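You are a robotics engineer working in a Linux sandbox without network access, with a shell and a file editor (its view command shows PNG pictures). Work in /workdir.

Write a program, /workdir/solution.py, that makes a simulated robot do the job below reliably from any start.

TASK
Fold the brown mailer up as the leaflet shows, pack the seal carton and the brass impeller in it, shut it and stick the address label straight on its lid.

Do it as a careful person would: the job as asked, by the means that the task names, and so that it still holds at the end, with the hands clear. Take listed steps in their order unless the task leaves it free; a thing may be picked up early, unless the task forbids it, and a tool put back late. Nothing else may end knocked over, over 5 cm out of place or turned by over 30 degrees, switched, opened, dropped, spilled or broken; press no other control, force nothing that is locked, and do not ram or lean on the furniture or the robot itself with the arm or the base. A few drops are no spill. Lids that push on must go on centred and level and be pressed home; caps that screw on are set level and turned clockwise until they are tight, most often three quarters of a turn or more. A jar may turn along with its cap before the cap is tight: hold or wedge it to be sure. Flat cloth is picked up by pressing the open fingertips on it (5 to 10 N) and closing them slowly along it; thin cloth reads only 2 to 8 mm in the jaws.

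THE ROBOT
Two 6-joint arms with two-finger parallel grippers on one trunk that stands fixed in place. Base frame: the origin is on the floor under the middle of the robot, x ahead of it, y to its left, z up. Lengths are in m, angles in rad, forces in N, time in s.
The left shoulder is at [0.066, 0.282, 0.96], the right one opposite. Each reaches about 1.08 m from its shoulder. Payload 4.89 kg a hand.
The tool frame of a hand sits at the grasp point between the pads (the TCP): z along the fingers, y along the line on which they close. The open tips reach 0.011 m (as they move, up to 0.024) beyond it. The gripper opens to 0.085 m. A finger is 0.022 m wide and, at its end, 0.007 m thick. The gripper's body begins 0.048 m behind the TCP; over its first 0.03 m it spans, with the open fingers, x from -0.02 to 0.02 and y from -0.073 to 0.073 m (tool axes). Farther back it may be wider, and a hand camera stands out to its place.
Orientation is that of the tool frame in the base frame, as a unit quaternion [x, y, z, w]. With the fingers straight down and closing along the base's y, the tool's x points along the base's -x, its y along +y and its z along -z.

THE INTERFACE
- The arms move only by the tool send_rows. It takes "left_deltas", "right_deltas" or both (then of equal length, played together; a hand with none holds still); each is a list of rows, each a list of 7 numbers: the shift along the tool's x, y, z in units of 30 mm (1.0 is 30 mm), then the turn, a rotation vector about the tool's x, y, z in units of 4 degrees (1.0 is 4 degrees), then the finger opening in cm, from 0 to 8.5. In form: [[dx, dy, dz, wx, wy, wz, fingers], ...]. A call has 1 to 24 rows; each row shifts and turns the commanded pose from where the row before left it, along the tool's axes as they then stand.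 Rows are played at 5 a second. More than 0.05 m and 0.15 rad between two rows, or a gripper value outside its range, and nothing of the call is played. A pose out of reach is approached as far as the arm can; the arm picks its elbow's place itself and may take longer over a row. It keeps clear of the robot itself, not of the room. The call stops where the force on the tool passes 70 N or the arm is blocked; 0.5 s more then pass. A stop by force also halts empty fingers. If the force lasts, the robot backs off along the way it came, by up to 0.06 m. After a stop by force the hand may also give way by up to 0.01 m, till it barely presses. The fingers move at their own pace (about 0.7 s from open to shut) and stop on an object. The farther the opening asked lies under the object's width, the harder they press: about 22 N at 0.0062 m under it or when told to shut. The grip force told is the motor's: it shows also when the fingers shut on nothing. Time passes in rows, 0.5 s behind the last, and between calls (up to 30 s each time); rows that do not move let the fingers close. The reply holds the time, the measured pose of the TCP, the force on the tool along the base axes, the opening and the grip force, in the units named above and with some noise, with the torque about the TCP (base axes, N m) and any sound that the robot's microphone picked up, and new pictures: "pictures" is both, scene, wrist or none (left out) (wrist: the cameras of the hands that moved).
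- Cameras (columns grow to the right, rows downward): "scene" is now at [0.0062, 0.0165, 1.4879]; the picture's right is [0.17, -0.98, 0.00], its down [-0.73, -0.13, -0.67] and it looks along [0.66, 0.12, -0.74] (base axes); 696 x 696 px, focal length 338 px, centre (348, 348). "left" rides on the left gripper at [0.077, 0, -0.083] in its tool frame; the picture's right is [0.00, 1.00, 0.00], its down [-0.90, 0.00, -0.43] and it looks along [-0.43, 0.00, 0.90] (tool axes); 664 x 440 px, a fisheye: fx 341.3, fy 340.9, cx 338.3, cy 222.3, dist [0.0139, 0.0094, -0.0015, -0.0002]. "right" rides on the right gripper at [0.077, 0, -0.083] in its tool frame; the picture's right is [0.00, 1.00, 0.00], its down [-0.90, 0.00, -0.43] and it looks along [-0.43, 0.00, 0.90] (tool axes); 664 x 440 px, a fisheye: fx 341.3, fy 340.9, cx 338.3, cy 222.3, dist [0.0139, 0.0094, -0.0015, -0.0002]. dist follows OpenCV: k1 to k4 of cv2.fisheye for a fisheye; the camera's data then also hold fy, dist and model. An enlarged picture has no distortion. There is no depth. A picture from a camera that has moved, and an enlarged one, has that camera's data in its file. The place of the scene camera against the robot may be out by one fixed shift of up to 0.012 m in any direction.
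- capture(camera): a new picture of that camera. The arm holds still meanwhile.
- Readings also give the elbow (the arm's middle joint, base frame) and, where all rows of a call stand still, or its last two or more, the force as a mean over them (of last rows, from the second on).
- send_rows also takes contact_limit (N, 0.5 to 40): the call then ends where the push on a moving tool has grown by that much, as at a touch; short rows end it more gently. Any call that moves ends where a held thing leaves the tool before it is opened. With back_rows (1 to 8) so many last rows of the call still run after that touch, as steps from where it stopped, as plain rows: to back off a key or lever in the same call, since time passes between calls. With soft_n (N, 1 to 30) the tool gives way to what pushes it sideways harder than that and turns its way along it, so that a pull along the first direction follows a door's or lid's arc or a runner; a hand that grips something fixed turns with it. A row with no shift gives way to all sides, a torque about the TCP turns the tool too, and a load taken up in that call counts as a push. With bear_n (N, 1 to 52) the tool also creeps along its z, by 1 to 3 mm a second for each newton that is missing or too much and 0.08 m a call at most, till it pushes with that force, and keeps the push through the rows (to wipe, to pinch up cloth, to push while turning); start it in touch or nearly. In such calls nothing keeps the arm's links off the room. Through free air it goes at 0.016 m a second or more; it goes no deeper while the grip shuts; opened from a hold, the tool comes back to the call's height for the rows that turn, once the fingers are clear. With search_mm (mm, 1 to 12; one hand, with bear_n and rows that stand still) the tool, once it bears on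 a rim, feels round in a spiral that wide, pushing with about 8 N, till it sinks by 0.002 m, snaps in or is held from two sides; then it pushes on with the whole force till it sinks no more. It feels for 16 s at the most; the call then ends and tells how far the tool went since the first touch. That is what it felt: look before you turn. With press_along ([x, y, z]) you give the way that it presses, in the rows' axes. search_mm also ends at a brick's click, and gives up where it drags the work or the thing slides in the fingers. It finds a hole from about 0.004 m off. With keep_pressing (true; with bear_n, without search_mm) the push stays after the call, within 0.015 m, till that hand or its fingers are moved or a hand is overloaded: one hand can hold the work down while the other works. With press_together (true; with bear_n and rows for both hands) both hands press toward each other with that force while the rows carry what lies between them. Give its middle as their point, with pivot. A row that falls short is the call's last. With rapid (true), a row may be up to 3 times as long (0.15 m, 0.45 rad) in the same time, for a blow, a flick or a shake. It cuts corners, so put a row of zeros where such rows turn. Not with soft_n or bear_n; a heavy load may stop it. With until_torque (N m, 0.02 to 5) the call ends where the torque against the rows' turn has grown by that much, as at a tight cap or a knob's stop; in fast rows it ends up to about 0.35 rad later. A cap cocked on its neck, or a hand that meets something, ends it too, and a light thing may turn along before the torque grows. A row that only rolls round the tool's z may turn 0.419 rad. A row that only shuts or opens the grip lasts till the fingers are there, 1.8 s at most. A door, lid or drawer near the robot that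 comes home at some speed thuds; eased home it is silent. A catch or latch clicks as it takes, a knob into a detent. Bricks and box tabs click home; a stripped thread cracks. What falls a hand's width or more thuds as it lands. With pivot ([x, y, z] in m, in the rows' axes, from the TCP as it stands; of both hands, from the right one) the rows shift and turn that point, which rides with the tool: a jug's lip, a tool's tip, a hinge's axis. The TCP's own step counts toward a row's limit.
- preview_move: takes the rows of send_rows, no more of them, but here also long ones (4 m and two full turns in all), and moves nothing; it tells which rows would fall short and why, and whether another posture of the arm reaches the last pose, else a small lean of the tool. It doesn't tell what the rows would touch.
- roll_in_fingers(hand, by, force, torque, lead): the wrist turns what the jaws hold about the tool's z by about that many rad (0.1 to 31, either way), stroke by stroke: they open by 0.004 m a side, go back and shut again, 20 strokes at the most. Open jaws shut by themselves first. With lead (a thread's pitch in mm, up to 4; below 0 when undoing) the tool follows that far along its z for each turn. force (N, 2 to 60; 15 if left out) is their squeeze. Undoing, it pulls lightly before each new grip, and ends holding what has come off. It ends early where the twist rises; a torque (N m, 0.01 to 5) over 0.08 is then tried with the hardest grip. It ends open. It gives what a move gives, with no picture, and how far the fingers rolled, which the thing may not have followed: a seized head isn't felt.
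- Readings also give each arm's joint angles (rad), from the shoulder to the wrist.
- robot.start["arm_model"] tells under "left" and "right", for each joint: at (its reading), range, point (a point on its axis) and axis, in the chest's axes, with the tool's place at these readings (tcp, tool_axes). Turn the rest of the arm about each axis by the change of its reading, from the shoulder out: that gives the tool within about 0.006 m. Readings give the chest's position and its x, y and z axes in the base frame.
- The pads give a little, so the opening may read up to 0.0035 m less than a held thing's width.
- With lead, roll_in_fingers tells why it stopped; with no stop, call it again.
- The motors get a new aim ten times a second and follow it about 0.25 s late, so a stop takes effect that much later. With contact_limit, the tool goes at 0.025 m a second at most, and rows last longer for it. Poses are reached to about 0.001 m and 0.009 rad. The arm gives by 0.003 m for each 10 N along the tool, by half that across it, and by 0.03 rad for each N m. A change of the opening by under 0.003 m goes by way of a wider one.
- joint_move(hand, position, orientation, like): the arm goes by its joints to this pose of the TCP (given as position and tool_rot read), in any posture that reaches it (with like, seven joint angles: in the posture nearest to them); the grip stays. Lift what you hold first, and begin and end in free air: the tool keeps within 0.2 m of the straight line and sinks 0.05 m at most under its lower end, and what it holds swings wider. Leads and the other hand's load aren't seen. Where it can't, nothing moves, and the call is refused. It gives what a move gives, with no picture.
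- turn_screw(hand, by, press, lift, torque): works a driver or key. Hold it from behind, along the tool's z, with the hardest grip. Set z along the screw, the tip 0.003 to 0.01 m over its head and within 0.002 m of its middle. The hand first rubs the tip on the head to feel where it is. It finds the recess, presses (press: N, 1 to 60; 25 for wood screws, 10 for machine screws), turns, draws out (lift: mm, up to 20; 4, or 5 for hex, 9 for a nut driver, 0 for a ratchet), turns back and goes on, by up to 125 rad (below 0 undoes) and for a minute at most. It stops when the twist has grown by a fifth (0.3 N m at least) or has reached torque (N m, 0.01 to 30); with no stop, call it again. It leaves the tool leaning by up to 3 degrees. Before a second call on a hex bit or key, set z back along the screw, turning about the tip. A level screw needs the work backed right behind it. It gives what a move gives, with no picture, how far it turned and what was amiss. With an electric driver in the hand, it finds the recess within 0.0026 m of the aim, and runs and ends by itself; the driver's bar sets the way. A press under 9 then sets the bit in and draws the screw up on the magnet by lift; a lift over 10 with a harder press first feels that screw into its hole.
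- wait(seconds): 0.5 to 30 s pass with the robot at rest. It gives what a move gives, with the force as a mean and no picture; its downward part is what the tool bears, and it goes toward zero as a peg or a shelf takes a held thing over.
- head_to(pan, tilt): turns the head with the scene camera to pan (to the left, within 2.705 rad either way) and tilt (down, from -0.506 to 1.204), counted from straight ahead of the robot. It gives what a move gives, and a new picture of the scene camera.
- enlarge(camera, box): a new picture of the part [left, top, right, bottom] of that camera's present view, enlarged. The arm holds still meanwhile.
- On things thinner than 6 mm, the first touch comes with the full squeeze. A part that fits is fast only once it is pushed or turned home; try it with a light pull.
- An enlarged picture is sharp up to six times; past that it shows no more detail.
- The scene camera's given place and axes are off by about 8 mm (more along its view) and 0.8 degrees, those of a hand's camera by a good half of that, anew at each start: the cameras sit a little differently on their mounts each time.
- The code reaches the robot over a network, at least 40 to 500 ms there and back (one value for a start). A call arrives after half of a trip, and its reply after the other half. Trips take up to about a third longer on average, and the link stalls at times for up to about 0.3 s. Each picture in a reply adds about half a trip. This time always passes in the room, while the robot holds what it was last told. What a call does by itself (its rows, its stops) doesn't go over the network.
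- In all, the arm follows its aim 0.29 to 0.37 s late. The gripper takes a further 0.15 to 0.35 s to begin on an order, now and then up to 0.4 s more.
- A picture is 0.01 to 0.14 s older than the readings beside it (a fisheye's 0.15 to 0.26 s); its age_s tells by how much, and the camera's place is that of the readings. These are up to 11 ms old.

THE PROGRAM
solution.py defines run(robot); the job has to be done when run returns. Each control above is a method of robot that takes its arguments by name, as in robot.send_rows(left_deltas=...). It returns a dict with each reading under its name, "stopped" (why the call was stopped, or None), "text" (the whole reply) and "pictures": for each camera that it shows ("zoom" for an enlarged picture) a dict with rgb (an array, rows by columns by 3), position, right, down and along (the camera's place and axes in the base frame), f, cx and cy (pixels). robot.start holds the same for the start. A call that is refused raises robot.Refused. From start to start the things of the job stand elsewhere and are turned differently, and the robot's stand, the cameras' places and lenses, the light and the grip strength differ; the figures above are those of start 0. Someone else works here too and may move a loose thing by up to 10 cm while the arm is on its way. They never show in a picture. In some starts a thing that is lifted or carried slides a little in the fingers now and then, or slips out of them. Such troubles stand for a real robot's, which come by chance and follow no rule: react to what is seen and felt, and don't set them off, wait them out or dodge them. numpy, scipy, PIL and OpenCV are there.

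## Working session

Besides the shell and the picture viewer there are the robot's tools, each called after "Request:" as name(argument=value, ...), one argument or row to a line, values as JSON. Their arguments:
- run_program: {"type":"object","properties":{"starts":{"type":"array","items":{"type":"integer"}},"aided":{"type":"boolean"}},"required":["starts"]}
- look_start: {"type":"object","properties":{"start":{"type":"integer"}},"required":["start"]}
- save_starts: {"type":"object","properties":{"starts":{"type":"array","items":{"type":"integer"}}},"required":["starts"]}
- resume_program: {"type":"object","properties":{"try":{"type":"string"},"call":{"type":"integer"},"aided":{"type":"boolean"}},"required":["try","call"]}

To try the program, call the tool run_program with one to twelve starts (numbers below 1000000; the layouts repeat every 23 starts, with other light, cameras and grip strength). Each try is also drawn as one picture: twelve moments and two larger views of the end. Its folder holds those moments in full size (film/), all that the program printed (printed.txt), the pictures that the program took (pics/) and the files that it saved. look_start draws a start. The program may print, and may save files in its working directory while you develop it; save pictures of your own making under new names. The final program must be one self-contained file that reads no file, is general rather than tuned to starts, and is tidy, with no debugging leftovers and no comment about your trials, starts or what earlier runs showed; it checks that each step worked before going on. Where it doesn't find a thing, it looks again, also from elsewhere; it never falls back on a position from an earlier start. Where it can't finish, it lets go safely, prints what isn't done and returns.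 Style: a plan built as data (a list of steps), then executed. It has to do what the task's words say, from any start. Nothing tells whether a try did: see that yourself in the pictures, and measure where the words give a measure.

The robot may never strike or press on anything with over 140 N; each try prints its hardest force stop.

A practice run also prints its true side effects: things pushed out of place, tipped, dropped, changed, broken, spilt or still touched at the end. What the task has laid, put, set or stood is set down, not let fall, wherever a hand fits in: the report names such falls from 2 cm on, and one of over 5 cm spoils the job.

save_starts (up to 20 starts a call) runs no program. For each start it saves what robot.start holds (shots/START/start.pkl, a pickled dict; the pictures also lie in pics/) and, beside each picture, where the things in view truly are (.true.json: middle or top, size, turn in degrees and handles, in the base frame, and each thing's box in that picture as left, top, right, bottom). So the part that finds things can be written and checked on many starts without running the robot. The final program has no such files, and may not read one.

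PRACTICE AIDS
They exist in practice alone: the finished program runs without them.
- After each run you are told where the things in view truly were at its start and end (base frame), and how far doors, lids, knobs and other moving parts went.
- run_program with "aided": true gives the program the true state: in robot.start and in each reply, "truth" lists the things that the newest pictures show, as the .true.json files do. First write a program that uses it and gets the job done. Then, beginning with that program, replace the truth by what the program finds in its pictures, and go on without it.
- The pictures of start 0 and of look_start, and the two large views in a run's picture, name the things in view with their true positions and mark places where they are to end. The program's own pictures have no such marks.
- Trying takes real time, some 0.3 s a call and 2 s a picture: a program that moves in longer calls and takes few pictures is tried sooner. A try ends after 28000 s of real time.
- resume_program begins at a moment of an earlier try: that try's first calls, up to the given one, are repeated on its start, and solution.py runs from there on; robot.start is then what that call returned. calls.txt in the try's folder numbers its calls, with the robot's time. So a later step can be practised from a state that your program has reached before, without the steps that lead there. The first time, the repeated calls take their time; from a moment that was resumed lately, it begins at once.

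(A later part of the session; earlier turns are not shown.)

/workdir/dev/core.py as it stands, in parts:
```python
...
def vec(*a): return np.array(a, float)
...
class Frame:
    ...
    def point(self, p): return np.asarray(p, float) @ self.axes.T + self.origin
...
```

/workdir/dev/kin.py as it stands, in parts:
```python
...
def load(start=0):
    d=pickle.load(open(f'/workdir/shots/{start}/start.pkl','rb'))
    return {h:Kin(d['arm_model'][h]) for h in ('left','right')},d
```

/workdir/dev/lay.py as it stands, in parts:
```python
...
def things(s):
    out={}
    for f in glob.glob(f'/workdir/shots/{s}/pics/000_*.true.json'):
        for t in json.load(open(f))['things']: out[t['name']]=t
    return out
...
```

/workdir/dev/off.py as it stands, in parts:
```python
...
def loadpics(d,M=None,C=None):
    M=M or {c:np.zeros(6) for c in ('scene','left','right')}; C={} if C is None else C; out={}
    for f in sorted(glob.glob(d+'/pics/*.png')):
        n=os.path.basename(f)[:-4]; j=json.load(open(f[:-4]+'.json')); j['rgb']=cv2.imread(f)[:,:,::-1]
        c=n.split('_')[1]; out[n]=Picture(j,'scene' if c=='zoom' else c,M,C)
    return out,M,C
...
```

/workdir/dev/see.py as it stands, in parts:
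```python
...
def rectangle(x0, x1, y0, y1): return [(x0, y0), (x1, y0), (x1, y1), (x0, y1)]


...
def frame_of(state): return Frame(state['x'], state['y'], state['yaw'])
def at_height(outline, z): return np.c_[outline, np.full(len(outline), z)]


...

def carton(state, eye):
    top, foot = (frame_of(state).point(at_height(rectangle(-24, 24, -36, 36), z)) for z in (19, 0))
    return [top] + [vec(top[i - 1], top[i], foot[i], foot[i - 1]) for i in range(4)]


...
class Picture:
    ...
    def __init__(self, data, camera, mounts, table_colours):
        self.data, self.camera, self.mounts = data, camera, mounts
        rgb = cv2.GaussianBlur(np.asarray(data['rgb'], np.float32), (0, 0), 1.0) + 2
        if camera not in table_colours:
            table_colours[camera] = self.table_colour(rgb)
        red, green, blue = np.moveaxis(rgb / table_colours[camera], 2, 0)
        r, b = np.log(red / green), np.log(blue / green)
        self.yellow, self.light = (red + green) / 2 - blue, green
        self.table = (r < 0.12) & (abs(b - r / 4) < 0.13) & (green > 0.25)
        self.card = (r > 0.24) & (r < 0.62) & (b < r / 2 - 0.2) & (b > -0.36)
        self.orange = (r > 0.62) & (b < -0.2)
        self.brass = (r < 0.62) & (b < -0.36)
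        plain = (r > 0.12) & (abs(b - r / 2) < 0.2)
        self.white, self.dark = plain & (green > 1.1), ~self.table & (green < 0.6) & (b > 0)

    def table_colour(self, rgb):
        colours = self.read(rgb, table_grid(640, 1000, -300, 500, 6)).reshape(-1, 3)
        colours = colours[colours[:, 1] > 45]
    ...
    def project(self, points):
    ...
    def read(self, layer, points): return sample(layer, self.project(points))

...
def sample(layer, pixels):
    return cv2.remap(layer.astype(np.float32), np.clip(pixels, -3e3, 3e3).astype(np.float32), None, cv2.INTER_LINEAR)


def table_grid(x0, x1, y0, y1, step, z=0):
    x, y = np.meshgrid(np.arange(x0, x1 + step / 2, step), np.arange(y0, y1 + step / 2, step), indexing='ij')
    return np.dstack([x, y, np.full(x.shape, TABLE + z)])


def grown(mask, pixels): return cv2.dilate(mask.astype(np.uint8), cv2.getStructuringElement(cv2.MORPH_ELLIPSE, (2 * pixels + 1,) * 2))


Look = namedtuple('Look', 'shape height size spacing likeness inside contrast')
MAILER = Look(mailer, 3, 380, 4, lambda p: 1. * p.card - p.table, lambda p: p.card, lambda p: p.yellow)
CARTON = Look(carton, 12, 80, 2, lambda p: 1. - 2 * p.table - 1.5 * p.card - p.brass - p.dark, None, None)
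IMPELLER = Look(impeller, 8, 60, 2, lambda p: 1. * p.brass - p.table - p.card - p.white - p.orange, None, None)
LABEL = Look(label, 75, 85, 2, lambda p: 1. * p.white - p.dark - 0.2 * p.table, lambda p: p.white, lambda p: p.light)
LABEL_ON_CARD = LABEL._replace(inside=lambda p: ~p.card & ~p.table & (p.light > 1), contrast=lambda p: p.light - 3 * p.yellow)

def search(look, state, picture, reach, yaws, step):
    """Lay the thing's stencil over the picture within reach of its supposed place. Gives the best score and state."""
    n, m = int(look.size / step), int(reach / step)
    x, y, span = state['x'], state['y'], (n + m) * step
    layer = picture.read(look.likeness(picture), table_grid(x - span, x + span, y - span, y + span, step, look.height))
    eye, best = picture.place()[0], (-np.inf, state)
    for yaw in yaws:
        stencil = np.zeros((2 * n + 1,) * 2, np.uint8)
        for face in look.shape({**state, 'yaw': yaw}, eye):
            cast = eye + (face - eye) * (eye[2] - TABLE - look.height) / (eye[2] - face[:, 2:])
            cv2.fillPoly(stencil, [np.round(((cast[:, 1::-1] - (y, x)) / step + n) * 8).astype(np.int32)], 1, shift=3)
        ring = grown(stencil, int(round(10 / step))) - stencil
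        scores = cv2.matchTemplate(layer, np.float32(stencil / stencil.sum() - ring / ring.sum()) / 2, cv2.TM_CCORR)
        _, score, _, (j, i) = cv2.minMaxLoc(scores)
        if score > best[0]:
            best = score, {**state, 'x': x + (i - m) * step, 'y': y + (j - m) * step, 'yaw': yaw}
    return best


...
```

```bash
cd /workdir; sed -n 330,701p dev/steps.py
```

```text
    def room(bearing): return min(np.linalg.norm(vec(x, y) + d * way(bearing) - p) for p in others for d in (40, 70, 100))

    bearing = max(range(-110, -39, 10), key=lambda b: min(room(b), 130) - abs(b + 75) / 10)
    hook = pose(*(vec(x, y) - 58 * way(bearing)), 9, bearing, *(35 * way(bearing)), gap=24)
    shift = (55 + overreach('right', place_of(job.places[look])[:2]) + 32) * way(bearing)
    arms.go('right', but(hook, z=60), but(hook, z=35))
    arms.go('right', hook, contact_limit=6)
    arms.go('right', but(hook, dx=shift[0], dy=shift[1]), step=10)
    arms.go('right', but(hook, dx=0.9 * shift[0], dy=0.9 * shift[1], z=60))
    job.places[look].update(zip('xy', arms.frame.point([*(vec(x, y) + shift - 25 * way(bearing)), 0])))


def hover_over(job, look):
    """Bring the open hand over a thing, within reach and in plain sight. Gives the pose for gripping it."""
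    arms = job.arms
    for _ in range(6):
        x, y, yaw = local_place(job, look)
        beyond = overreach('right', place_of(job.places[look])[:2])
        az = (yaw - 90 + 150) % 180 - 150 if look is CARTON else -20
        above = pose(x, y - 1.2 * max(beyond, 0), 100, az, gap=PACKING[look].width + 24)
        arms.go('right', *[but(above, x=max(x, LANE), y=v) for v in (-20, above[1]) if arms.aim('right')[1] < 0], above, still=2)
        if not job.find(look, job.eyes.take('right'), 140):
            arms.go('right', but(above, x=max(x, LANE)), ASIDE)
            job.find_anywhere(look)
        elif overreach('right', place_of(job.places[look])[:2]) > 0:
            draw_nearer(job, look)
        elif np.hypot(*(vec(*local_place(job, look)) - (x, y, yaw))[:2]) < 20:
            x, y, yaw = local_place(job, look)
            return but(above, x=x, y=y, z=4, daz=((yaw - az) % 180 - 90) * (look is CARTON))
    raise Failed(f'the {look.shape.__name__} is not to be reached')


def pack(job, look):
    """Pick a thing up, carry it low to the tray, set it down inside and look that it lies there."""
    arms, (width, x, az) = job.arms, PACKING[look]

    def held(): return abs(arms.gap('right') - width) < 6

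    grip = hover_over(job, look)
    arms.go('right', but(grip, z=32))
    if not arms.go('right', but(grip, z=10), contact_limit=6):
        arms.go('right', but(grip, gap=width - 9), still=3)
    grip, put = but(grip, gap=width - 9), pose(x, 2, 7, az=az, gap=width - 9)
    lane = max(grip[0], LANE)
    for path in ([but(grip, z=30)], [but(grip, x=lane, z=30), but(put, x=lane, z=30), but(put, x=190, z=30)],
                 [but(put, x=165, z=84), but(put, z=84), but(put, z=20)]):
        if held():
            arms.go('right', *path, step=35)
    if held():
        arms.go('right', but(put, z=3), contact_limit=4)
        free = opened(but(arms.aim('right'), dz=1), width + 8)
        arms.go('right', free, still=2)
        if look is CARTON:
            nudge = but(free, x=-41, z=21, lx=22, gap=60)
            arms.go('right', nudge, step=10, still=1)
            arms.go('right', but(nudge, x=-20, z=60, lx=10))
    else:
        arms.go('right', opened(arms.aim('right'), width + 8), still=1)
    arms.go('right', but(arms.aim('right'), z=110), still=2)
    job.places[look].update(zip('xy', job.arms.frame.point(arms.aim('right')[:3])))
    found = job.find(look, job.eyes.take('right'), 70)
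    arms.go('right', but(arms.aim('right'), x=max(arms.aim('right')[0], LANE)), ASIDE)
    if not found:
        job.find_anywhere(look)
    job.find_box()
    return in_box(job, look)


# ---------------------------------------------------------------- the lid

def on_lid(job, p):
    """Pose p, given for a lid that stands upright on y = 0 and z = 0, on the lid as it stands."""
    back = job.box['back']
    hinge = vec(0, 56.5 + 62.9 * cosd(back), 1.5 + 62.9 * sind(back))
    return swung(but(p, dy=hinge[1], dz=hinge[2]), hinge, [back + job.box['lid'] - 90, 0, 0])


def wing_grip(job, angle, gap=0, away=0):
    return on_lid(job, swung(drawn_back(pose(108, 0, 44, az=0, lx=50, gap=gap), away), vec(81.8, 0, 0), [0, 0, -angle]))


def tuck_grip(job, angle, gap=0, away=0):
    return on_lid(job, swung(drawn_back(pose(36, 0, 132, az=0, lx=45, gap=gap), away), vec(0, 0, 109.6), [angle, 0, 0]))


BESIDE_LID = pose(230, 20, 190, az=-30, lx=40, gap=45)


def take_wing(job, hand):
    """Grip a wing of the lid, as it stands."""
    angle = job.box.get(f'{hand} wing', 0)
    go(job, hand, BESIDE_LID, wing_grip(job, angle, 45, 70), wing_grip(job, angle, 45))
    go(job, hand, wing_grip(job, angle, 14), still=1)
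    go(job, hand, wing_grip(job, angle), still=3)
    if holds_card(job, hand):
        return True
    go(job, hand, wing_grip(job, angle, 45), still=2)
    go(job, hand, wing_grip(job, angle, 45, 70), BESIDE_LID)
    job.find_box({f'{hand} wing': 0, 'lid': 0})
    return False


def fold_tuck(job):
    """Swing the tuck flap forward, then bend it further between the open fingers."""
    def jaws(front, up, behind): return on_lid(job, pose(15, (behind - front) / 2, 109.6 + up, az=0, lx=45, gap=front + behind))

    arms, start = job.arms, job.box.get('tuck', 0)
    arms.go('right', but(BESIDE_LID, z=230))
    if start < 30:
        arms.go('right', tuck_grip(job, start, 45, 70), tuck_grip(job, start, 45))
        arms.go('right', tuck_grip(job, start, 14), still=1)
        arms.go('right', tuck_grip(job, start), still=3)
        arms.go('right', *(tuck_grip(job, a) for a in np.linspace(start, 82, 6)[1:]), still=5)
        arms.go('right', *(tuck_grip(job, a) for a in (62, 43)))
        arms.go('right', tuck_grip(job, 43, 24), still=2)
        arms.go('right', tuck_grip(job, 43, 24, 65))
    arms.go('right', but(jaws(22, 66, 16), dx=45), jaws(22, 52, 16), jaws(29, 25, 9), jaws(32, 6, 6),
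            jaws(32, -6 - 4 * job.attempt, 2), step=15, still=2)
    arms.go('right', jaws(32, 6, 6), jaws(30, 30, 12), step=15)
    arms.go('right', but(jaws(30, 30, 12), x=140), BESIDE_LID)
    return job.find_box({'tuck': 60})['tuck'] > 48


def swing_wings(job):
    """Swing each wing in while the other hand holds the lid, and let both go."""
    wings = {f'{hand} wing': 54 for hand in HANDS}
    for hand in HANDS[::-1]:
        go(job, hand, *(wing_grip(job, a) for a in range(15, 106, 15)), still=2)
        go(job, hand, *(wing_grip(job, a) for a in (88, 71, 54)))
    job.arms.move(both(wing_grip(job, 54, 24)), still=2)
    job.arms.move(both(wing_grip(job, 54, 24, 55), wing_jaws(job, 24, 95, 16)))
    box = job.find_box(wings)
    return min(box[wing] for wing in wings) > 35


def wing_jaws(job, front, out, behind):
    return on_lid(job, pose(81.8 + out, (behind - front) / 2, 56, az=0, lx=65, gap=front + behind))


def pinch_wings(job):
    """Fold the wings flat onto the lid between the fingers: they spring back to stand square."""
    def path(*stops): return {hand: [sided(hand, wing_jaws(job, *s)) for s in stops] for hand in hands}

    arms, wings = job.arms, {f'{hand} wing': 93 for hand in HANDS}
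    hands = [hand for hand in HANDS if job.box[f'{hand} wing'] < 86]
    arms.move(path((24, 70, 16), (24, 34, 16)))
    arms.move(path((27, 12, 13), (30, -4, 10), (30, -18, 4), (26, -28, 3)), step=12)
    arms.move(path((14, -30, 2.5)), step=15, still=1)
    arms.move(path((7.5 - job.attempt, -30, 1.5)), still=4 + 10 * job.attempt)
    arms.move(path((14, -30, 4), (28, -26, 6), (32, -10, 10), (30, 10, 12), (30, 60, 12), (24, 95, 16)), step=15)
    box = job.find_box(wings)
    return min(box[wing] for wing in wings) >= 86


def behind_lid(lid, gap, below, lift=0, lean=0, tilt=0):
    """The open hand astride the tuck's crease, its rear fingertip on the lid that far below it."""
    y, z = vec(np.interp(lid, [0, 25], [62, 57]), 64.4) + (109.6 - below) * vec(-sind(lid), cosd(lid)) + 1.5 * vec(cosd(lid), sind(lid))
    return pose(20, y - gap / 2 * cosd(tilt), z - gap / 2 * sind(tilt) + lift + 11 * sind(lean), az=0, lx=lean, ly=-tilt, gap=gap)


def astride(lid, tuck, below):
    """Lid and tuck flap between the fingers, the flap bent to that angle."""
    half = 90 - tuck / 2
    return behind_lid(lid, 2 * (below * sind(half) + 1.5 * cosd(half)), below, tilt=lid - half)


def shut_lid(job):
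    """Hold the tray down, swing the lid over with the tuck flap bent in between the fingers, and press it home."""
    arms, holding = job.arms, pose(98, 0, 76, az=0, lx=22)
    arms.move({'left': [mirrored(p) for p in (pose(170, 0, 140, az=0, lx=35), but(holding, z=100), holding)],
               'right': [pose(170, 40, 190, az=0, lx=45, gap=52), pose(110, 45, 235, az=0, lx=45, gap=80)]})
    if not arms.press('left', 15):
        return False
    if job.box['lid'] < 25:
        arms.go('right', behind_lid(-12, 80, 10, 50, 40, -10), behind_lid(-12, 80, 10, 0, 40, -10))
        arms.go('right', behind_lid(5, 80, 10, 0, 35, -14), behind_lid(25, 80, 12, 0, 20, -18), behind_lid(45, 80, 16, tilt=-20), step=18)
    else:
        arms.go('right', behind_lid(45, 80, 16, 60, tilt=-20), behind_lid(45, 80, 16, tilt=-20), step=25)
    arms.go('right', behind_lid(45, 72, 26, tilt=-24),
            *(astride(*a) for a in ((45, 56, 38), (45, 70, 39), (45, 82, 39), (46, 93, 39), (48, 104, 38))),
            behind_lid(52, 40, 36, tilt=19), step=15, still=1)
    arms.go('right', *(behind_lid(lid, 40, below, tilt=tilt) for lid, below, tilt in (
        (60, 36, 26), (66, 35, 26), (72, 33, 17), (78, 32, 7), (85, 32, -6))), step=8)
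    for lid in (90, 94, 97):
        arms.go('right', behind_lid(lid, 40, 32, tilt=-16), step=4, still=2)
        if arms.force('right')[2] > 12:
            break
    arms.wait(3)
    arms.go('right', but(arms.aim('right'), dz=15), step=3)
    arms.move({'right': [but(arms.aim('right'), dz=70), SIDE_VIEW], 'left': [but(arms.aim('left'), dz=30), mirrored(SIDE_VIEW)]})
    return is_shut(job)


SIDE_VIEW = pose(215, -10, 140, az=0, lx=48, gap=85)


def is_shut(job):
    job.arms.move(both(SIDE_VIEW), still=2)
    job.box['back'] = 90
    job.find_box({'lid': 90, 'tuck': 88})
    views = [job.eyes.take(hand) for hand in HANDS]
    job.box['lid'] = fit(MAILER, swept(job.box, views[1], 'lid'), views, {'x': 2, 'y': 2, 'yaw': 1, 'lid': 10})[1]['lid']
    return job.box['lid'] > 86


# ---------------------------------------------------------------- the label

LABEL_PLACE, LID_TOP, TILE = vec(19.5, 0), 65.5, 31.7


def by_corner(x, y, z, pitch, gap=0):
    """Holding the label by its front left corner; its front third hinges at y and z, and its middle is at x."""
    return opened(pose(x - 33, y - 16 * cosd(pitch), z + 16 * sind(pitch), az=-180, ly=pitch - 90), gap)


def face_label(job, picture):
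    """Of the label's four ways round, take the one that has the feeder's body behind it."""
    state, behind = job.places[LABEL], table_grid(-35, 35, 68, 88, 5, LABEL.height) - TABLE * UP
    state['yaw'] = min(state['yaw'] + vec(0, 90, -90), key=lambda yaw: abs(yaw) / 200 + picture.read(
        picture.table, frame_of({**state, 'yaw': yaw}).point(behind)).mean())


def peel_label(job):
    """Grip a free corner of the label and peel it off its backing from the side."""
    arms, box = job.arms, job.arms.frame

    def corner(gap=0): return by_corner(0, -TILE / 2, LABEL.height, 32, gap)

    def peeled(first, second=0, third=0):
        return but(swung(corner(), vec(-TILE / 2, 0, LABEL.height), [0, first, 0]),
                   dx=TILE * (2 - cosd(second) - cosd(third)), dz=TILE * (sind(second) + sind(third)))

    def seen_from(view):
        arms.frame = frame_of(job.places[LABEL])
        arms.go('left', view, still=2)
        picture = job.eyes.take('left')
        if not job.find(LABEL, picture, 130):
            arms.frame = box
            job.find_anywhere(LABEL)
            return False
        face_label(job, picture)
        before, arms.frame = arms.frame, frame_of(job.places[LABEL])
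        return np.linalg.norm(arms.frame.origin - before.origin) < 12 and abs(arms.frame.yaw - before.yaw) < 10

    if not (seen_from(pose(0, -50, 175, az=-170, ly=-25, gap=46)) and seen_from(but(drawn_back(corner(46), 65), dz=25))):
        arms.frame = box
        return False
    arms.go('left', drawn_back(corner(46), 40))
    arms.go('left', corner(46), step=15, still=1)
    arms.go('left', corner(10), still=1)
    arms.go('left', corner(), still=4)
    stuck = arms.go('left', *(peeled(*a) for a in ((8,), (16,), (24,), (24, 5), (24, 10), (24, 17), (24, 24), (24, 24, 8),
                                                   (24, 24, 16), (24, 24, 24))), still=1, contact_limit=8)
    if stuck:
        arms.go('left', opened(arms.aim('left'), 30), still=2)
        arms.go('left', drawn_back(arms.aim('left'), 60))
    else:
        arms.go('left', but(peeled(24, 24, 24), dz=20), but(corner(), dz=90), step=20, still=2)
    arms.frame = box
    return not stuck and holds_label(job)


def holds_label(job):
    picture, hand = job.eyes.take('left'), job.arms.target['left']
    ahead = hand[:3] + vec(*[(-30, 0, 25), (-50, 0, 45), (-20, 0, 50), (-45, 0, 20)]) @ tool_axes(hand).T
    return picture.read(picture.white, ahead[None]).mean() > 0.2


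def lay_label(job):
    """Lower the label onto its far edge, lay it down, pin it with the other hand and let go."""
    def tilted(angle, gap=0):
        return by_corner(LABEL_PLACE[0], LABEL_PLACE[1] + TILE * (1.5 - 2 * cosd(angle)), LID_TOP + 2 * TILE * sind(angle), 35, gap)

    arms, pin = job.arms, pose(LABEL_PLACE[0] + 28, LABEL_PLACE[1], LID_TOP, az=0, lx=35)
    job.find_box()
    arms.go('left', but(tilted(50), dx=-110, dz=45), but(tilted(50), dz=25), still=2)
    if not holds_label(job):
        raise Failed('the label has slipped from the fingers')
    arms.go('left', *map(tilted, (52, 45, 37, 30, 22, 15, 7, 0)), step=6, still=1)
    arms.go('right', but(pin, x=120, dz=40), but(pin, dz=30), but(pin, dz=13))
    pinned = arms.press('right', 8)
    for gap in (4, 8, 14):
        arms.go('left', tilted(0, gap), still=3)
    arms.go('left', drawn_back(tilted(0, 14), 45), step=5)
    arms.go('left', drawn_back(tilted(0, 14), 80), mirrored(ASIDE))
    arms.go('right', but(pin, dz=15))
    return pinned


def press_label(job):
    """Press the label on all over, and look that it lies straight on a lid that is still shut."""
    arms, pressed = job.arms, []
    for i, j in ((0, 0), (0, 1), (1, 1), (1, 0), (1, -1), (0, -1), (-1, -1), (-1, 0), (-1, 1)):
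        spot = pose(*(LABEL_PLACE + TILE * vec(i, j)), LID_TOP, az=0, lx=10)
        arms.go('right', but(arms.aim('right'), z=LID_TOP + 14), but(spot, dz=14), but(spot, dz=7))
        pressed.append(arms.go('right', but(spot, dz=-15), contact_limit=8))
    arms.go('right', but(arms.aim('right'), z=LID_TOP + 30), SIDE_VIEW)
    shut = is_shut(job)
    job.places[LABEL] = {**job.box, **dict(zip('xy', arms.frame.point([*LABEL_PLACE, 0]))), 'z': LID_TOP}
    picture = job.eyes.close_up(label(job.places[LABEL], None)[0])
    agreement, job.places[LABEL] = fit(LABEL_ON_CARD, job.places[LABEL], [picture], {'x': 10, 'y': 10, 'yaw': 8})
    x, y, yaw = local_place(job, LABEL)
    return all(pressed) and shut and agreement > 0.7 and abs(yaw) < 5 and np.hypot(*(LABEL_PLACE - (x, y))) < 12


def clear_hands(job):
    job.arms.move(both(but(ASIDE, z=220, gap=60)), still=2)
    return all(np.linalg.norm(job.arms.force(hand)) < 5 for hand in HANDS)


def let_go(job):
    """Set down what is carried, open the fingers and take the hands up and away."""
    arms = job.arms
    if arms.gap('right') > 30 > arms.gap('right') - arms.target['right'][6] > 3:
        arms.go('right', but(arms.aim('right'), z=3), contact_limit=4)
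    for hand in HANDS:
        arms.resync(hand, turned=True)
        arms.go(hand, opened(arms.aim(hand), min(arms.gap(hand) + 14, 85)), still=2)
        arms.go(hand, drawn_back(arms.aim(hand), 70), contact_limit=20)
        arms.go(hand, but(arms.aim(hand), z=max(arms.aim(hand)[2], 200)), contact_limit=20)


# ---------------------------------------------------------------- the plan

Step = namedtuple('Step', 'what action arguments tries back', defaults=((), 3, 0))

PLAN = [
    Step('find the things on the table', survey),
    Step('slide the blank to the edge of the table', slide_blank, tries=9),
    Step('raise the back wall', raise_back),
    Step('raise the front wall', raise_front),
    Step('hold the front wall with the right hand', hold_front, ('right',)),
    Step('fold the left ears', fold_ears, ('left',)),
    Step('hold the front wall with the left hand', hold_front, ('left',)),
    Step('fold the right ears', fold_ears, ('right',)),
    Step('set the back wall upright', right_back_wall),
    Step('roll and lock the right side wall', roll_side, ('right',), tries=1),
    Step('change hands on the front wall', hold_front, ('right',)),
    Step('roll and lock the left side wall', roll_side, ('left',), tries=1),
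    Step('push the tray onto the table', push_inland, ('right',), tries=1),
    Step('pack the seal carton', pack, (CARTON,), tries=5),
    Step('pack the brass impeller', pack, (IMPELLER,), tries=5),
    Step('hold the lid by its left wing', take_wing, ('left',)),
    Step('fold the tuck flap', fold_tuck),
    Step('take the right wing', take_wing, ('right',)),
    Step('swing the wings in', swing_wings, tries=1),
    Step('crease the wings', pinch_wings),
    Step('shut the lid', shut_lid),
    Step('peel the label off the feeder', peel_label, tries=6),
    Step('lay the label on the lid', lay_label, tries=1),
    Step('press the label on', press_label, tries=1),
    Step('take the hands away', clear_hands),
]


def run(robot):
    job, failures, at = Job(robot), [0] * len(PLAN), 0
    try:
        while at < len(PLAN):
            step, job.attempt = PLAN[at], failures[at]
            if step.action(job, *step.arguments):
                at += 1
                continue
            failures[at] += 1
            if failures[at] >= step.tries:
                raise Failed('its check failed')
            at -= step.back
        print('The mailer is folded, packed, shut and labelled.')
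    except (Failed, robot.Refused) as reason:
        print(f'Could not {PLAN[at].what}: {reason}. Not done: {"; ".join(step.what for step in PLAN[at:])}.')
        with contextlib.suppress(Failed, robot.Refused):
            let_go(job)
```

```bash
cd /workdir; cat dev/tv6.py; cat dev/off.py; cat dev/dbg.py; cat dev/lay.py; ls runs | tail -5; ls runs/045* | head -30
```

```text
exec(open('/workdir/dev/off.py').read())
for s in (1,3,9,11,16,18):
    P,M,C=loadpics('runs/045_start%d'%s); T=things(s); t,res=fine_truth(T)
    for f in glob.glob('runs/045_start%d/pics/*.true.json'%s): T.update({t['name']:t for t in json.load(open(f))['things']})
    st=dict(x=t[0],y=t[1],yaw=t[2])
    ps=[p for n,p in P.items() if 'scene' not in n and not n.startswith('000')]
    q,st=fit(MAILER,st,ps,dict(x=30,y=30,yaw=10),cameras=list(M),reaches=(30,20,12,7,4,4))
    E=table_edge([ps[i] for i in (0,1,6,7)]); print(s,'q%.2f'%q,'edge',E.origin[0].round(1),E.yaw.round(2))
    for n,look,s0,reach,yaws,step in (('seal carton',CARTON,dict(x=820,y=-150),300,range(-90,90,15),3),('brass impeller',IMPELLER,dict(x=820,y=-150),300,[0],3)):
        out=[]; t=T[n]; per=180 if look is CARTON else 90
        for k,p in P.items():
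            if 'zoom' in k or k[:3]=='000' and p.camera!='scene' or p.camera==('right' if look is LABEL else 'left'): continue
            sc,st=search(look,{**s0,'yaw':0},p,reach,yaws,step)
            if look.inside: q,st=fit(look,st,[p],dict(x=8,y=8,yaw=8),reaches=(8,5,4,4))
            else: q=0; sc,st=search(look,st,p,8,st['yaw']+np.arange(-12,13,2)*(look is CARTON),1); q=p.read(p.white,frame_of(st).point([at_height(np.mgrid[-15:16:5,-25:26:5].reshape(2,-1).T,19)])).mean()
            e=(st['x']-1000*t['centre'][0],st['y']-1000*t['centre'][1],(st['yaw']-t['yaw']+per/2)%per-per/2)
            out.append(p.camera[0]+'%.2f/%.1f(%.0f %.0f %.0f)'%(sc,q,*e))
        print('  ',n[6],*out)
import pickle,sys,time,glob,json,os
sys.path.insert(0,'/workdir/dev')
from lay import things
exec(open('/workdir/dev/core.py').read()+open('/workdir/dev/see.py').read())
np.set_printoptions(precision=1,suppress=True,linewidth=200)
def loadpics(d,M=None,C=None):
    M=M or {c:np.zeros(6) for c in ('scene','left','right')}; C={} if C is None else C; out={}
    for f in sorted(glob.glob(d+'/pics/*.png')):
        n=os.path.basename(f)[:-4]; j=json.load(open(f[:-4]+'.json')); j['rgb']=cv2.imread(f)[:,:,::-1]
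        c=n.split('_')[1]; out[n]=Picture(j,'scene' if c=='zoom' else c,M,C)
    return out,M,C
def overlay(look,st,p,edges=True):
    im=np.ascontiguousarray(p.data['rgb'][:,:,::-1])
    for f in look.shape(st,p.place()[0]):
        rim=np.linspace(f,np.roll(f,-1,0),4,endpoint=False,axis=1).reshape(-1,3)
        cv2.polylines(im,[np.round(p.project(rim)*8).astype(np.int32)],True,(0,255,255),1,cv2.LINE_AA,3)
    if edges and look.inside:
        mix,n,seen,_=seen_edges(look,st,p,4); P=p.project(mix@np.vstack(look.shape(st,p.place()[0]))); r=seen-(P*n).sum(1)
        for q,k in zip(P+n*r[:,None],r): cv2.circle(im,tuple(np.round(q).astype(int)),2,(255,0,0) if abs(k)<1.5 else (0,0,255),-1)
    return im
def fine_truth(T):
    "pose of a flat blank from all its panels' centres"
    C={'':(0,0),' front wall':(0,-87.95),' back wall':(0,87.95),' lid':(0,174.2),' tuck flap':(0,256.5)}
    for n,s in (('right',1),('left',-1)):
        for k,(x,y) in {'front ear':(115.8,-88),'back ear':(115.8,88),'lid wing':(108,172),'outer wall':(124.75,0),'wall top':(159.75,0),'inner wall':(194.7,0)}.items(): C[f' {n} {k}']=(s*x,y)
    A=np.array([C[k] for k in C if 'brown mailer'+k in T]); B=np.array([T['brown mailer'+k]['centre'][:2] for k in C if 'brown mailer'+k in T])*1000
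    a,b=A-A.mean(0),B-B.mean(0); th=np.degrees(np.arctan2((a[:,0]*b[:,1]-a[:,1]*b[:,0]).sum(),(a*b).sum())); R=turn_z(th)[:2,:2]
    return vec(*(B.mean(0)-R@A.mean(0)),th+90),np.abs(b-a@R.T).max()
import time

np.set_printoptions(precision=1, suppress=True, linewidth=200)
class Dev(Arms):
    def __init__(s, robot):
        super().__init__(robot); s.n = 0; s.A = {}; s.local = hasattr(type(robot), 'shot'); s.cam = None; s.calls = 0; s.seen = set(); s.t0 = time.time()
    def send(s, **k):
        r = super().send(**k); s.calls += 1
        t = [l for l in r['text'].split('time_s')[0].strip().split('\n') if l and 'changed by as much' not in l]
        t += [l for l in r['text'].split('time_s')[-1].split('\n')[1:] if l and not l.startswith(('left_', 'right_', 'chest', 'head pan', 'left joints', 'right joints'))]
        t = [l for l in t if not (l.startswith(('stops so far', 'hardest')) and l in s.seen)]; s.seen |= set(t)
        if t: print('  !!', ' | '.join(t)[:260])
        if 'would meet' in r['text'] or 'blocked' in r['text'] or 'passed' in (r['stopped'] or ''):
            s.bad = getattr(s, 'bad', 0) + 1
            if s.bad > getattr(s, 'allow', 0): raise Failed('blocked')
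        return r
    def log(s, t='', hs=HANDS):
        print(t, 't=%.0f' % s.reading['time_s'], *[h[0].upper() + str(s.at(h)[:3]) + ' F' + str(s.force(h)) + (' g%.1f' % s.gap(h) if s.target[h][6] or s.gap(h) > 1 else '') for h in ([hs] if isinstance(hs, str) else hs)], (s.reading['stopped'] or '')[:30])
    def snap(s, name, p=(0, 30, 40), w=75, real=True, **k):
        if not s.local and not real: return
        s.n += 1; c = s.frame.point(p) / 1000
        if s.local:
            s.robot.shot('%d %s' % (s.n, name), c, **k); r = s.robot.reply(None)
        else:
            if s.cam is None: s.cam = s.robot.start['pictures'].get('scene') or s.robot.capture(camera='scene')['pictures']['scene']
            m = s.cam; d = c - m['position']
            u = m['cx'] + m['f'] * (d @ m['right']) / (d @ m['along']); v = m['cy'] + m['f'] * (d @ m['down']) / (d @ m['along'])
            r = s.robot.enlarge(camera='scene', box=[int(u - w), int(v - w), int(u + w), int(v + w)]); s.calls += 1
            im = r['pictures']['zoom']['rgb'][:, :, ::-1].copy(); cv2.putText(im, '%d %s' % (s.n, name), (5, 25), 0, 0.8, (0, 255, 255), 2); cv2.imwrite('s%02d.png' % s.n, im)
        s.state('#%d %s' % (s.n, name), r)
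    def state(s, name, r=None, hs=()):
        out = []
        for t in (r or s.reading).get('truth') or []:
            if 'now' in t:
                n = t['name'][13:]; s.A[n] = t['now']
                if abs(t['now'] - (90 if getattr(s, 'formed', 0) and n.split()[-1] in ('ear', 'wall', 'top') else 0)) > (3 if getattr(s, 'formed', 0) else 1.5): out.append((''.join(w[0] for w in n.split()).upper() if n != 'lid' else 'Lid') + '=%.0f' % t['now'])
            elif t['name'] == 'brown mailer':
                s.true = Frame(1000 * t['centre'][0], 1000 * t['centre'][1], t['yaw'] + 90)
                out.append('@%s %.0f/%s' % (s.frame.local(1000 * np.array(t['centre'])).round(), s.true.yaw - s.frame.yaw, t['tilt']))
        print('  c%d t%.0f' % (s.calls, s.reading['time_s']), name, ' '.join(sorted(out)), *[h[0].upper() + str(s.at(h)[:3]) + ' F' + str(s.force(h)) + (' g%.1f' % s.gap(h) if s.target[h][6] or s.gap(h) > 1 else '') for h in ([hs] if isinstance(hs, str) else hs)], *(['| ' + ' '.join(k + (':%.0f' % v if v > 0.2 else '') for k, v in sorted(s.robot.touch.items()) if not k.endswith('>floor'))] if s.local and getattr(s, 'verbose', 0) else []))
        if s.local: s.robot.touch = {}
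    def wait(s, t): s.reading = s.robot.wait(seconds=t); s.calls += 1
import json,glob,sys,numpy as np,cv2,pickle
sys.path.insert(0,'/workdir/dev')
from rep import PAN
from vis import *
def things(s):
    out={}
    for f in glob.glob(f'/workdir/shots/{s}/pics/000_*.true.json'):
        for t in json.load(open(f))['things']: out[t['name']]=t
    return out
def R2(a): a=np.radians(a); return np.array([[np.cos(a),-np.sin(a)],[np.sin(a),np.cos(a)]])
if __name__=='__main__':
    ims=[]
    for s in range(20):
        d=pickle.load(open(f'/workdir/shots/{s}/start.pkl','rb')); c=d['pictures']['scene']
        im=rect(c,(0,0,0.74),(0,-1,0),(1,0,0),(-0.6,0.48),(0.45,1.25),0.003)[:,:,::-1].copy()
        px=lambda P:np.c_[(0.6-P[:,1])/0.003,(1.25-P[:,0])/0.003].round().astype(np.int32)
        T=things(s); m=T['brown mailer']
        for n in PAN: cv2.polylines(im,[px(np.array(PAN[n][1])/1e3@R2(m['yaw']).T+m['centre'][:2])],True,(0,255,255),1)
        for n in ('seal carton','brass impeller','label feeder','address label'):
            if n not in T: continue
            t=T[n]; P=np.array([(-1,-1),(1,-1),(1,1),(-1,1)])*np.array(t['size'][:2])/2
            cv2.polylines(im,[px(P@R2(t['yaw']).T+t['centre'][:2])],True,(255,0,255),1)
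        cv2.putText(im,str(s),(3,18),0,0.7,(0,0,255),2); ims.append(im)
        print(s,*[(n[:8],T[n]['centre'][:2],T[n]['yaw']) for n in ('brown mailer','seal carton','brass impeller','label feeder') if n in T])
    cv2.imwrite('/tmp/a.png',np.vstack([np.hstack(ims[i:i+4]) for i in range(0,20,4)]))
045_start11
045_start16
045_start18
045_start3
045_start9
runs/045_start1:
calls.txt
film
film.png
pics
printed.txt
solution.py

runs/045_start11:
calls.txt
film
film.png
pics
printed.txt
solution.py

runs/045_start16:
calls.txt
film
film.png
pics
printed.txt
solution.py

runs/045_start18:
calls.txt
film
film.png
pics
printed.txt
```

```bash
cd /workdir; cat > dev/tv7.py <<'E'
exec(open('/workdir/dev/off.py').read())
ims=[]
for s in (1,3,9,11,16,18):
    P,M,C=loadpics('runs/045_start%d'%s); T=things(s)
    for f in glob.glob('runs/045_start%d/pics/*.true.json'%s): T.update({t['name']:t for t in json.load(open(f))['things']})
    c=1000*vec(*T['seal carton']['centre']); row=[]
    ks=[k for k,p in P.items() if p.camera=='right' and k[:3]!='000'][:2]+[k for k in P if 'scene' in k][-1:]
    for k in ks:
        p=P[k]; g=table_grid(c[0]-70,c[0]+70,c[1]-70,c[1]+70,1,19)
        rgb=p.read(np.asarray(p.data['rgb']),g).astype(np.uint8)[::-1,::-1,::-1]
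        cl=np.zeros(p.table.shape+(3,),np.uint8)
        for m,col in ((p.table,(0,120,0)),(p.card,(40,80,140)),(p.orange,(0,100,255)),(p.brass,(0,220,220)),(p.white,(255,255,255)),(p.dark,(120,0,0))): cl[m]=col
        row+=[rgb,p.read(cl,g).astype(np.uint8)[::-1,::-1]]
    ims.append(np.hstack(row))
cv2.imwrite('/tmp/a.png',cv2.resize(np.vstack(ims),None,fx=1.3,fy=1.3))
E
python3 dev/tv7.py; python3 dev/tv6.py
```

```text
1 q0.98 edge 599.9 0.03
   a s0.61/1.0(9 3 5) r0.51/1.0(264 172 18) s0.61/1.0(9 3 5) r0.69/1.0(-1 3 1) s0.60/1.0(9 3 5) r0.44/0.9(270 154 -89) s0.61/1.0(9 3 5)
   i s0.60/0.0(-9 4 41) r0.81/0.0(-1 2 41) s0.62/0.0(-8 5 41) r0.19/0.0(-63 -26 41) s0.60/0.0(2 -1 41) r0.80/0.0(-1 0 41) s0.57/0.0(-9 6 41)
3 q0.96 edge 601.2 -0.16
   a s0.60/0.9(12 -3 4) r0.52/0.5(0 2 -1) s0.60/1.0(10 -2 8) r0.72/0.9(3 -2 0) s0.60/1.0(10 -2 8) r0.52/0.5(2 1 1) s0.59/1.0(10 -2 8)
   i s0.60/0.0(5 0 -30) r0.47/0.0(0 2 -30) s0.61/0.0(5 1 -30) r0.81/0.0(1 1 -30) s0.61/0.0(4 2 -30) r0.79/0.0(0 1 -30) s0.61/0.0(5 2 -30)
9 q0.98 edge 602.3 -0.17
   a s0.63/0.9(11 -7 -2) r0.45/0.9(348 204 -13) s0.62/0.9(11 -7 -2) r0.72/0.9(3 -2 0) s0.63/1.0(11 -7 -2) r0.50/0.9(347 196 -28) s0.63/1.0(11 -7 -2)
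   i s0.59/0.0(-5 3 -13) r0.86/0.0(1 2 -13) s0.57/0.0(-7 6 -13) r0.75/0.0(0 -1 -13) s0.59/0.0(-6 4 -13) r0.81/0.0(2 0 -13) s0.60/0.0(-6 4 -13)
11 q0.98 edge 601.8 0.17
   a s0.57/1.0(7 0 1) r0.69/0.9(0 4 1) s0.60/1.0(6 0 1) r0.68/1.0(2 3 -1) s0.58/1.0(7 0 1) r0.50/0.9(315 177 -40) s0.59/1.0(7 0 1)
   i s0.63/0.0(-2 0 -41) r0.75/0.0(0 -1 -41) s0.63/0.0(3 -1 -41) r0.83/0.0(0 -1 -41) s0.65/0.0(2 -1 -41) r0.45/0.0(2 1 -41) s0.66/0.0(3 -1 -41)
16 q0.98 edge 601.7 -0.12
   a s0.63/0.9(15 -4 -11) r0.58/0.9(-1 3 1) s0.61/0.8(16 -4 -13) r0.73/1.0(2 -1 1) s0.63/0.8(15 0 1) r0.40/0.5(431 251 -46) s0.62/0.9(14 1 1)
   i s0.60/0.0(-2 1 10) r0.85/0.0(1 0 10) s0.59/0.0(-3 1 10) r0.83/0.0(1 0 10) s0.60/0.0(-1 1 10) r0.82/0.0(1 0 10) s0.59/0.0(-2 1 10)
18 q0.99 edge 650.7 0.21
   a s0.60/1.0(7 -3 -5) r0.76/0.9(1 2 -1) s0.59/1.0(7 -3 -5) r0.75/0.9(-1 1 0) s0.61/1.0(7 -3 -5) r0.49/0.7(-2 0 -1) s0.59/1.0(7 -3 -5)
   i s0.56/0.0(-8 2 33) r0.85/0.0(-1 2 33) s0.60/0.0(-10 2 33) r0.18/0.0(76 178 33) s0.59/0.0(-12 3 33) r0.80/0.0(0 1 33) s0.61/0.0(-10 2 33)
```

View /tmp/a.png

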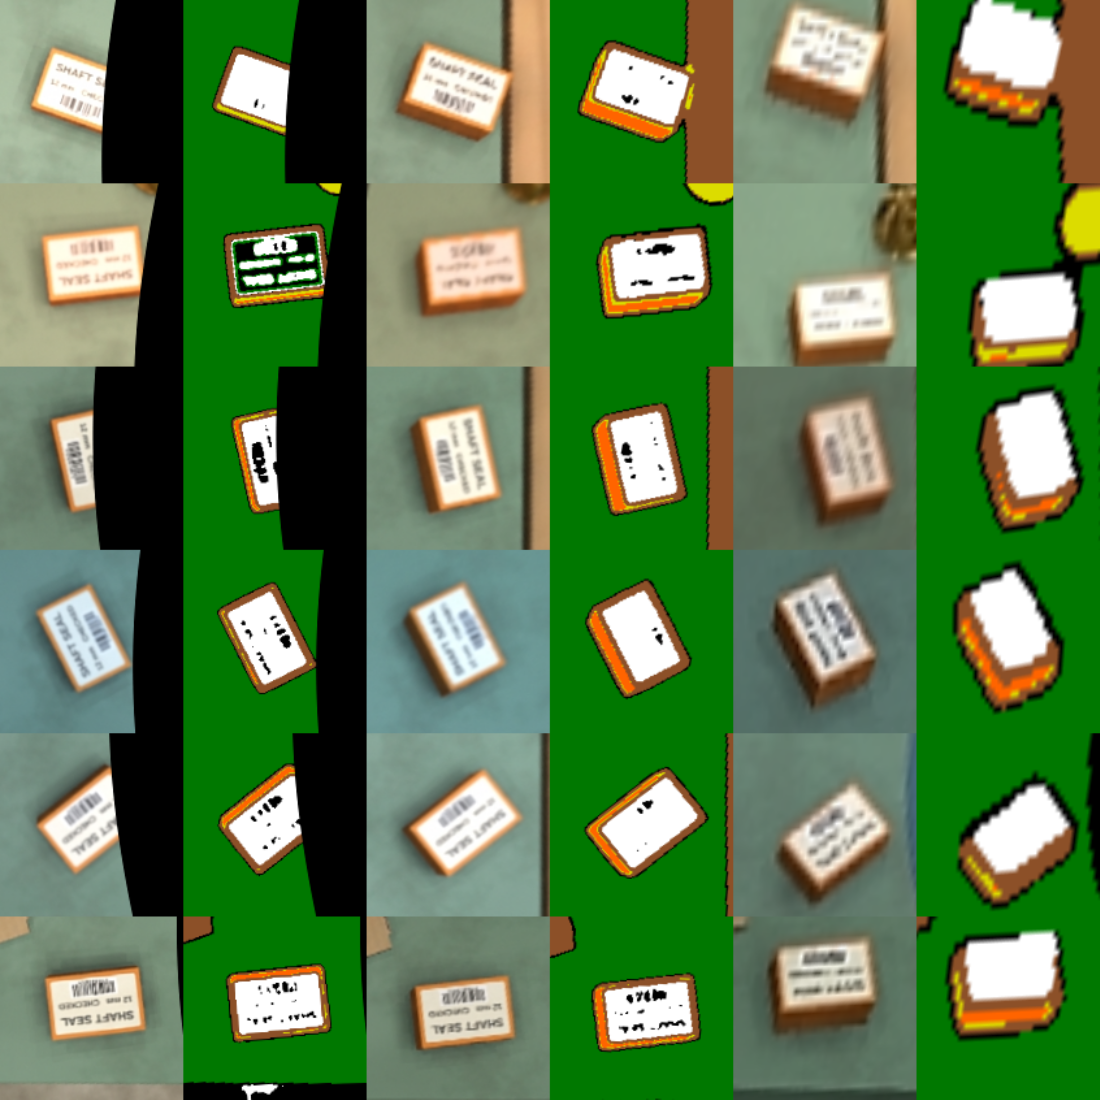

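```bash
cd /workdir; python3 - <<'E'
s=open('dev/see.py').read()
s=s.replace('''def carton(state, eye):
    top, foot = (frame_of(state).point(at_height(rectangle(-24, 24, -36, 36), z)) for z in (19, 0))
    return [top] + [vec(top[i - 1], top[i], foot[i], foot[i - 1]) for i in range(4)]
''','''def carton(state, eye):
    """The printed field on its top."""
    return [frame_of(state).point(at_height(rectangle(-20.5, 20.5, -32, 32), 19))]
''')
s=s.replace('''        self.white, self.dark = plain & (green > 1.1), ~self.table & (green < 0.6) & (b > 0)
''','''        self.white, self.dark = plain & (green > 1.1), ~self.table & (green < 0.6) & (b > 0)
        self.warm = self.card | self.orange | self.brass
        self.pale = ~self.warm & ~self.dark & (~self.table | (green > 1.3))
''')
s=s.replace('''Look = namedtuple('Look', 'shape height size spacing likeness inside contrast')
MAILER = Look(mailer, 3, 380, 4, lambda p: 1. * p.card - p.table, lambda p: p.card, lambda p: p.yellow)
CARTON = Look(carton, 12, 80, 2, lambda p: 1. - 2 * p.table - 1.5 * p.card - p.brass - p.dark, None, None)
IMPELLER = Look(impeller, 8, 60, 2, lambda p: 1. * p.brass - p.table - p.card - p.white - p.orange, None, None)
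LABEL = Look(label, 75, 85, 2, lambda p: 1. * p.white - p.dark - 0.2 * p.table, lambda p: p.white, lambda p: p.light)
''','''Look = namedtuple('Look', 'shape height size likeness ring surround spacing inside contrast', defaults=(10, None, 2, None, None))
MAILER = Look(mailer, 3, 380, lambda p: 1. * p.card - p.table, spacing=4, inside=lambda p: p.card, contrast=lambda p: p.yellow)
CARTON = Look(carton, 19, 54, lambda p: 2. * p.pale - 1, ring=4, surround=lambda p: 1. * p.warm - p.pale)
IMPELLER = Look(impeller, 8, 60, lambda p: 1. * p.brass - p.table - p.card - p.white - p.orange)
LABEL = Look(label, 75, 85, lambda p: 1. * p.white - p.dark - 0.2 * p.table, inside=lambda p: p.white, contrast=lambda p: p.light)
''')
s=s.replace('''    layer = picture.read(look.likeness(picture), table_grid(x - span, x + span, y - span, y + span, step, look.height))
    eye, best''','''    pixels = picture.project(table_grid(x - span, x + span, y - span, y + span, step, look.height))
    within = sample(look.likeness(picture), pixels)
    around = sample(look.surround(picture), pixels) if look.surround else -within
    eye, best''')
s=s.replace('''        ring = grown(stencil, int(round(10 / step))) - stencil
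        scores = cv2.matchTemplate(layer, np.float32(stencil / stencil.sum() - ring / ring.sum()) / 2, cv2.TM_CCORR)
''','''        ring = grown(stencil, int(round(look.ring / step))) - stencil
        scores = sum(cv2.matchTemplate(layer, np.float32(part / part.sum() / 2), cv2.TM_CCORR)
                     for layer, part in ((within, stencil), (around, ring)))
''')
open('dev/see.py','w').write(s)
E
time python3 dev/tv6.py
```

```text
1 q0.98 edge 599.9 0.03
   a s0.45/1.0(-4 1 3) r0.64/0.8(-1 1 1) s0.45/1.0(-4 1 0) r0.91/1.0(-1 1 1) s0.45/1.0(-4 1 3) r0.26/1.0(271 163 18) s0.45/1.0(-3 1 3)
   i s0.60/0.0(-9 4 41) r0.81/0.0(-1 2 41) s0.62/0.0(-8 5 41) r0.19/0.0(-63 -26 41) s0.60/0.0(2 -1 41) r0.80/0.0(-1 0 41) s0.57/0.0(-9 6 41)
3 q0.96 edge 601.2 -0.16
   a s0.43/1.0(-3 4 -3) r0.87/0.4(-2 0 0) s0.43/1.0(-2 3 -1) r0.86/0.9(0 0 -1) s0.43/1.0(-2 3 -1) r0.80/0.4(0 0 -1) s0.43/1.0(-2 3 -1)
   i s0.60/0.0(5 0 -30) r0.47/0.0(0 2 -30) s0.61/0.0(5 1 -30) r0.81/0.0(1 1 -30) s0.61/0.0(4 2 -30) r0.79/0.0(0 1 -30) s0.61/0.0(5 2 -30)
9 q0.98 edge 602.3 -0.17
   a s0.45/1.0(-2 3 -2) r0.48/0.4(0 0 2) s0.46/1.0(-1 3 0) r0.90/0.9(0 0 -2) s0.46/1.0(-2 3 -2) r0.32/0.9(308 370 79) s0.46/1.0(-2 3 -2)
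   i s0.59/0.0(-5 3 -13) r0.86/0.0(1 2 -13) s0.57/0.0(-7 6 -13) r0.75/0.0(0 -1 -13) s0.59/0.0(-6 4 -13) r0.81/0.0(2 0 -13) s0.60/0.0(-6 4 -13)
11 q0.98 edge 601.8 0.17
   a s0.46/1.0(0 1 -4) r0.91/0.9(0 1 -1) s0.46/1.0(2 1 -6) r0.88/1.0(0 1 -1) s0.46/1.0(2 1 -6) r0.30/0.0(-243 331 89) s0.46/1.0(1 2 -4)
   i s0.63/0.0(-2 0 -41) r0.75/0.0(0 -1 -41) s0.63/0.0(3 -1 -41) r0.83/0.0(0 -1 -41) s0.65/0.0(2 -1 -41) r0.45/0.0(2 1 -41) s0.66/0.0(3 -1 -41)
16 q0.98 edge 601.7 -0.12
   a s0.44/0.0(13 -171 52) r0.69/0.8(0 1 1) s0.42/1.0(424 -215 52) r0.91/1.0(1 0 1) s0.42/1.0(424 -215 52) r0.33/0.6(397 357 -40) s0.42/1.0(424 -215 52)
   i s0.60/0.0(-2 1 10) r0.85/0.0(1 0 10) s0.59/0.0(-3 1 10) r0.83/0.0(1 0 10) s0.60/0.0(-1 1 10) r0.82/0.0(1 0 10) s0.59/0.0(-2 1 10)
18 q0.99 edge 650.7 0.21
   a s0.54/1.0(1 1 -1) r0.92/0.9(1 0 0) s0.55/1.0(2 0 -3) r0.92/0.8(0 0 0) s0.51/1.0(1 1 -1) r0.48/0.7(0 -1 0) s0.52/1.0(2 0 -3)
   i s0.56/0.0(-8 2 33) r0.85/0.0(-1 2 33) s0.60/0.0(-10 2 33) r0.18/0.0(76 178 33) s0.59/0.0(-12 3 33) r0.80/0.0(0 1 33) s0.61/0.0(-10 2 33)
real	0m54.738s
user	0m55.040s
sys	0m1.386s
```

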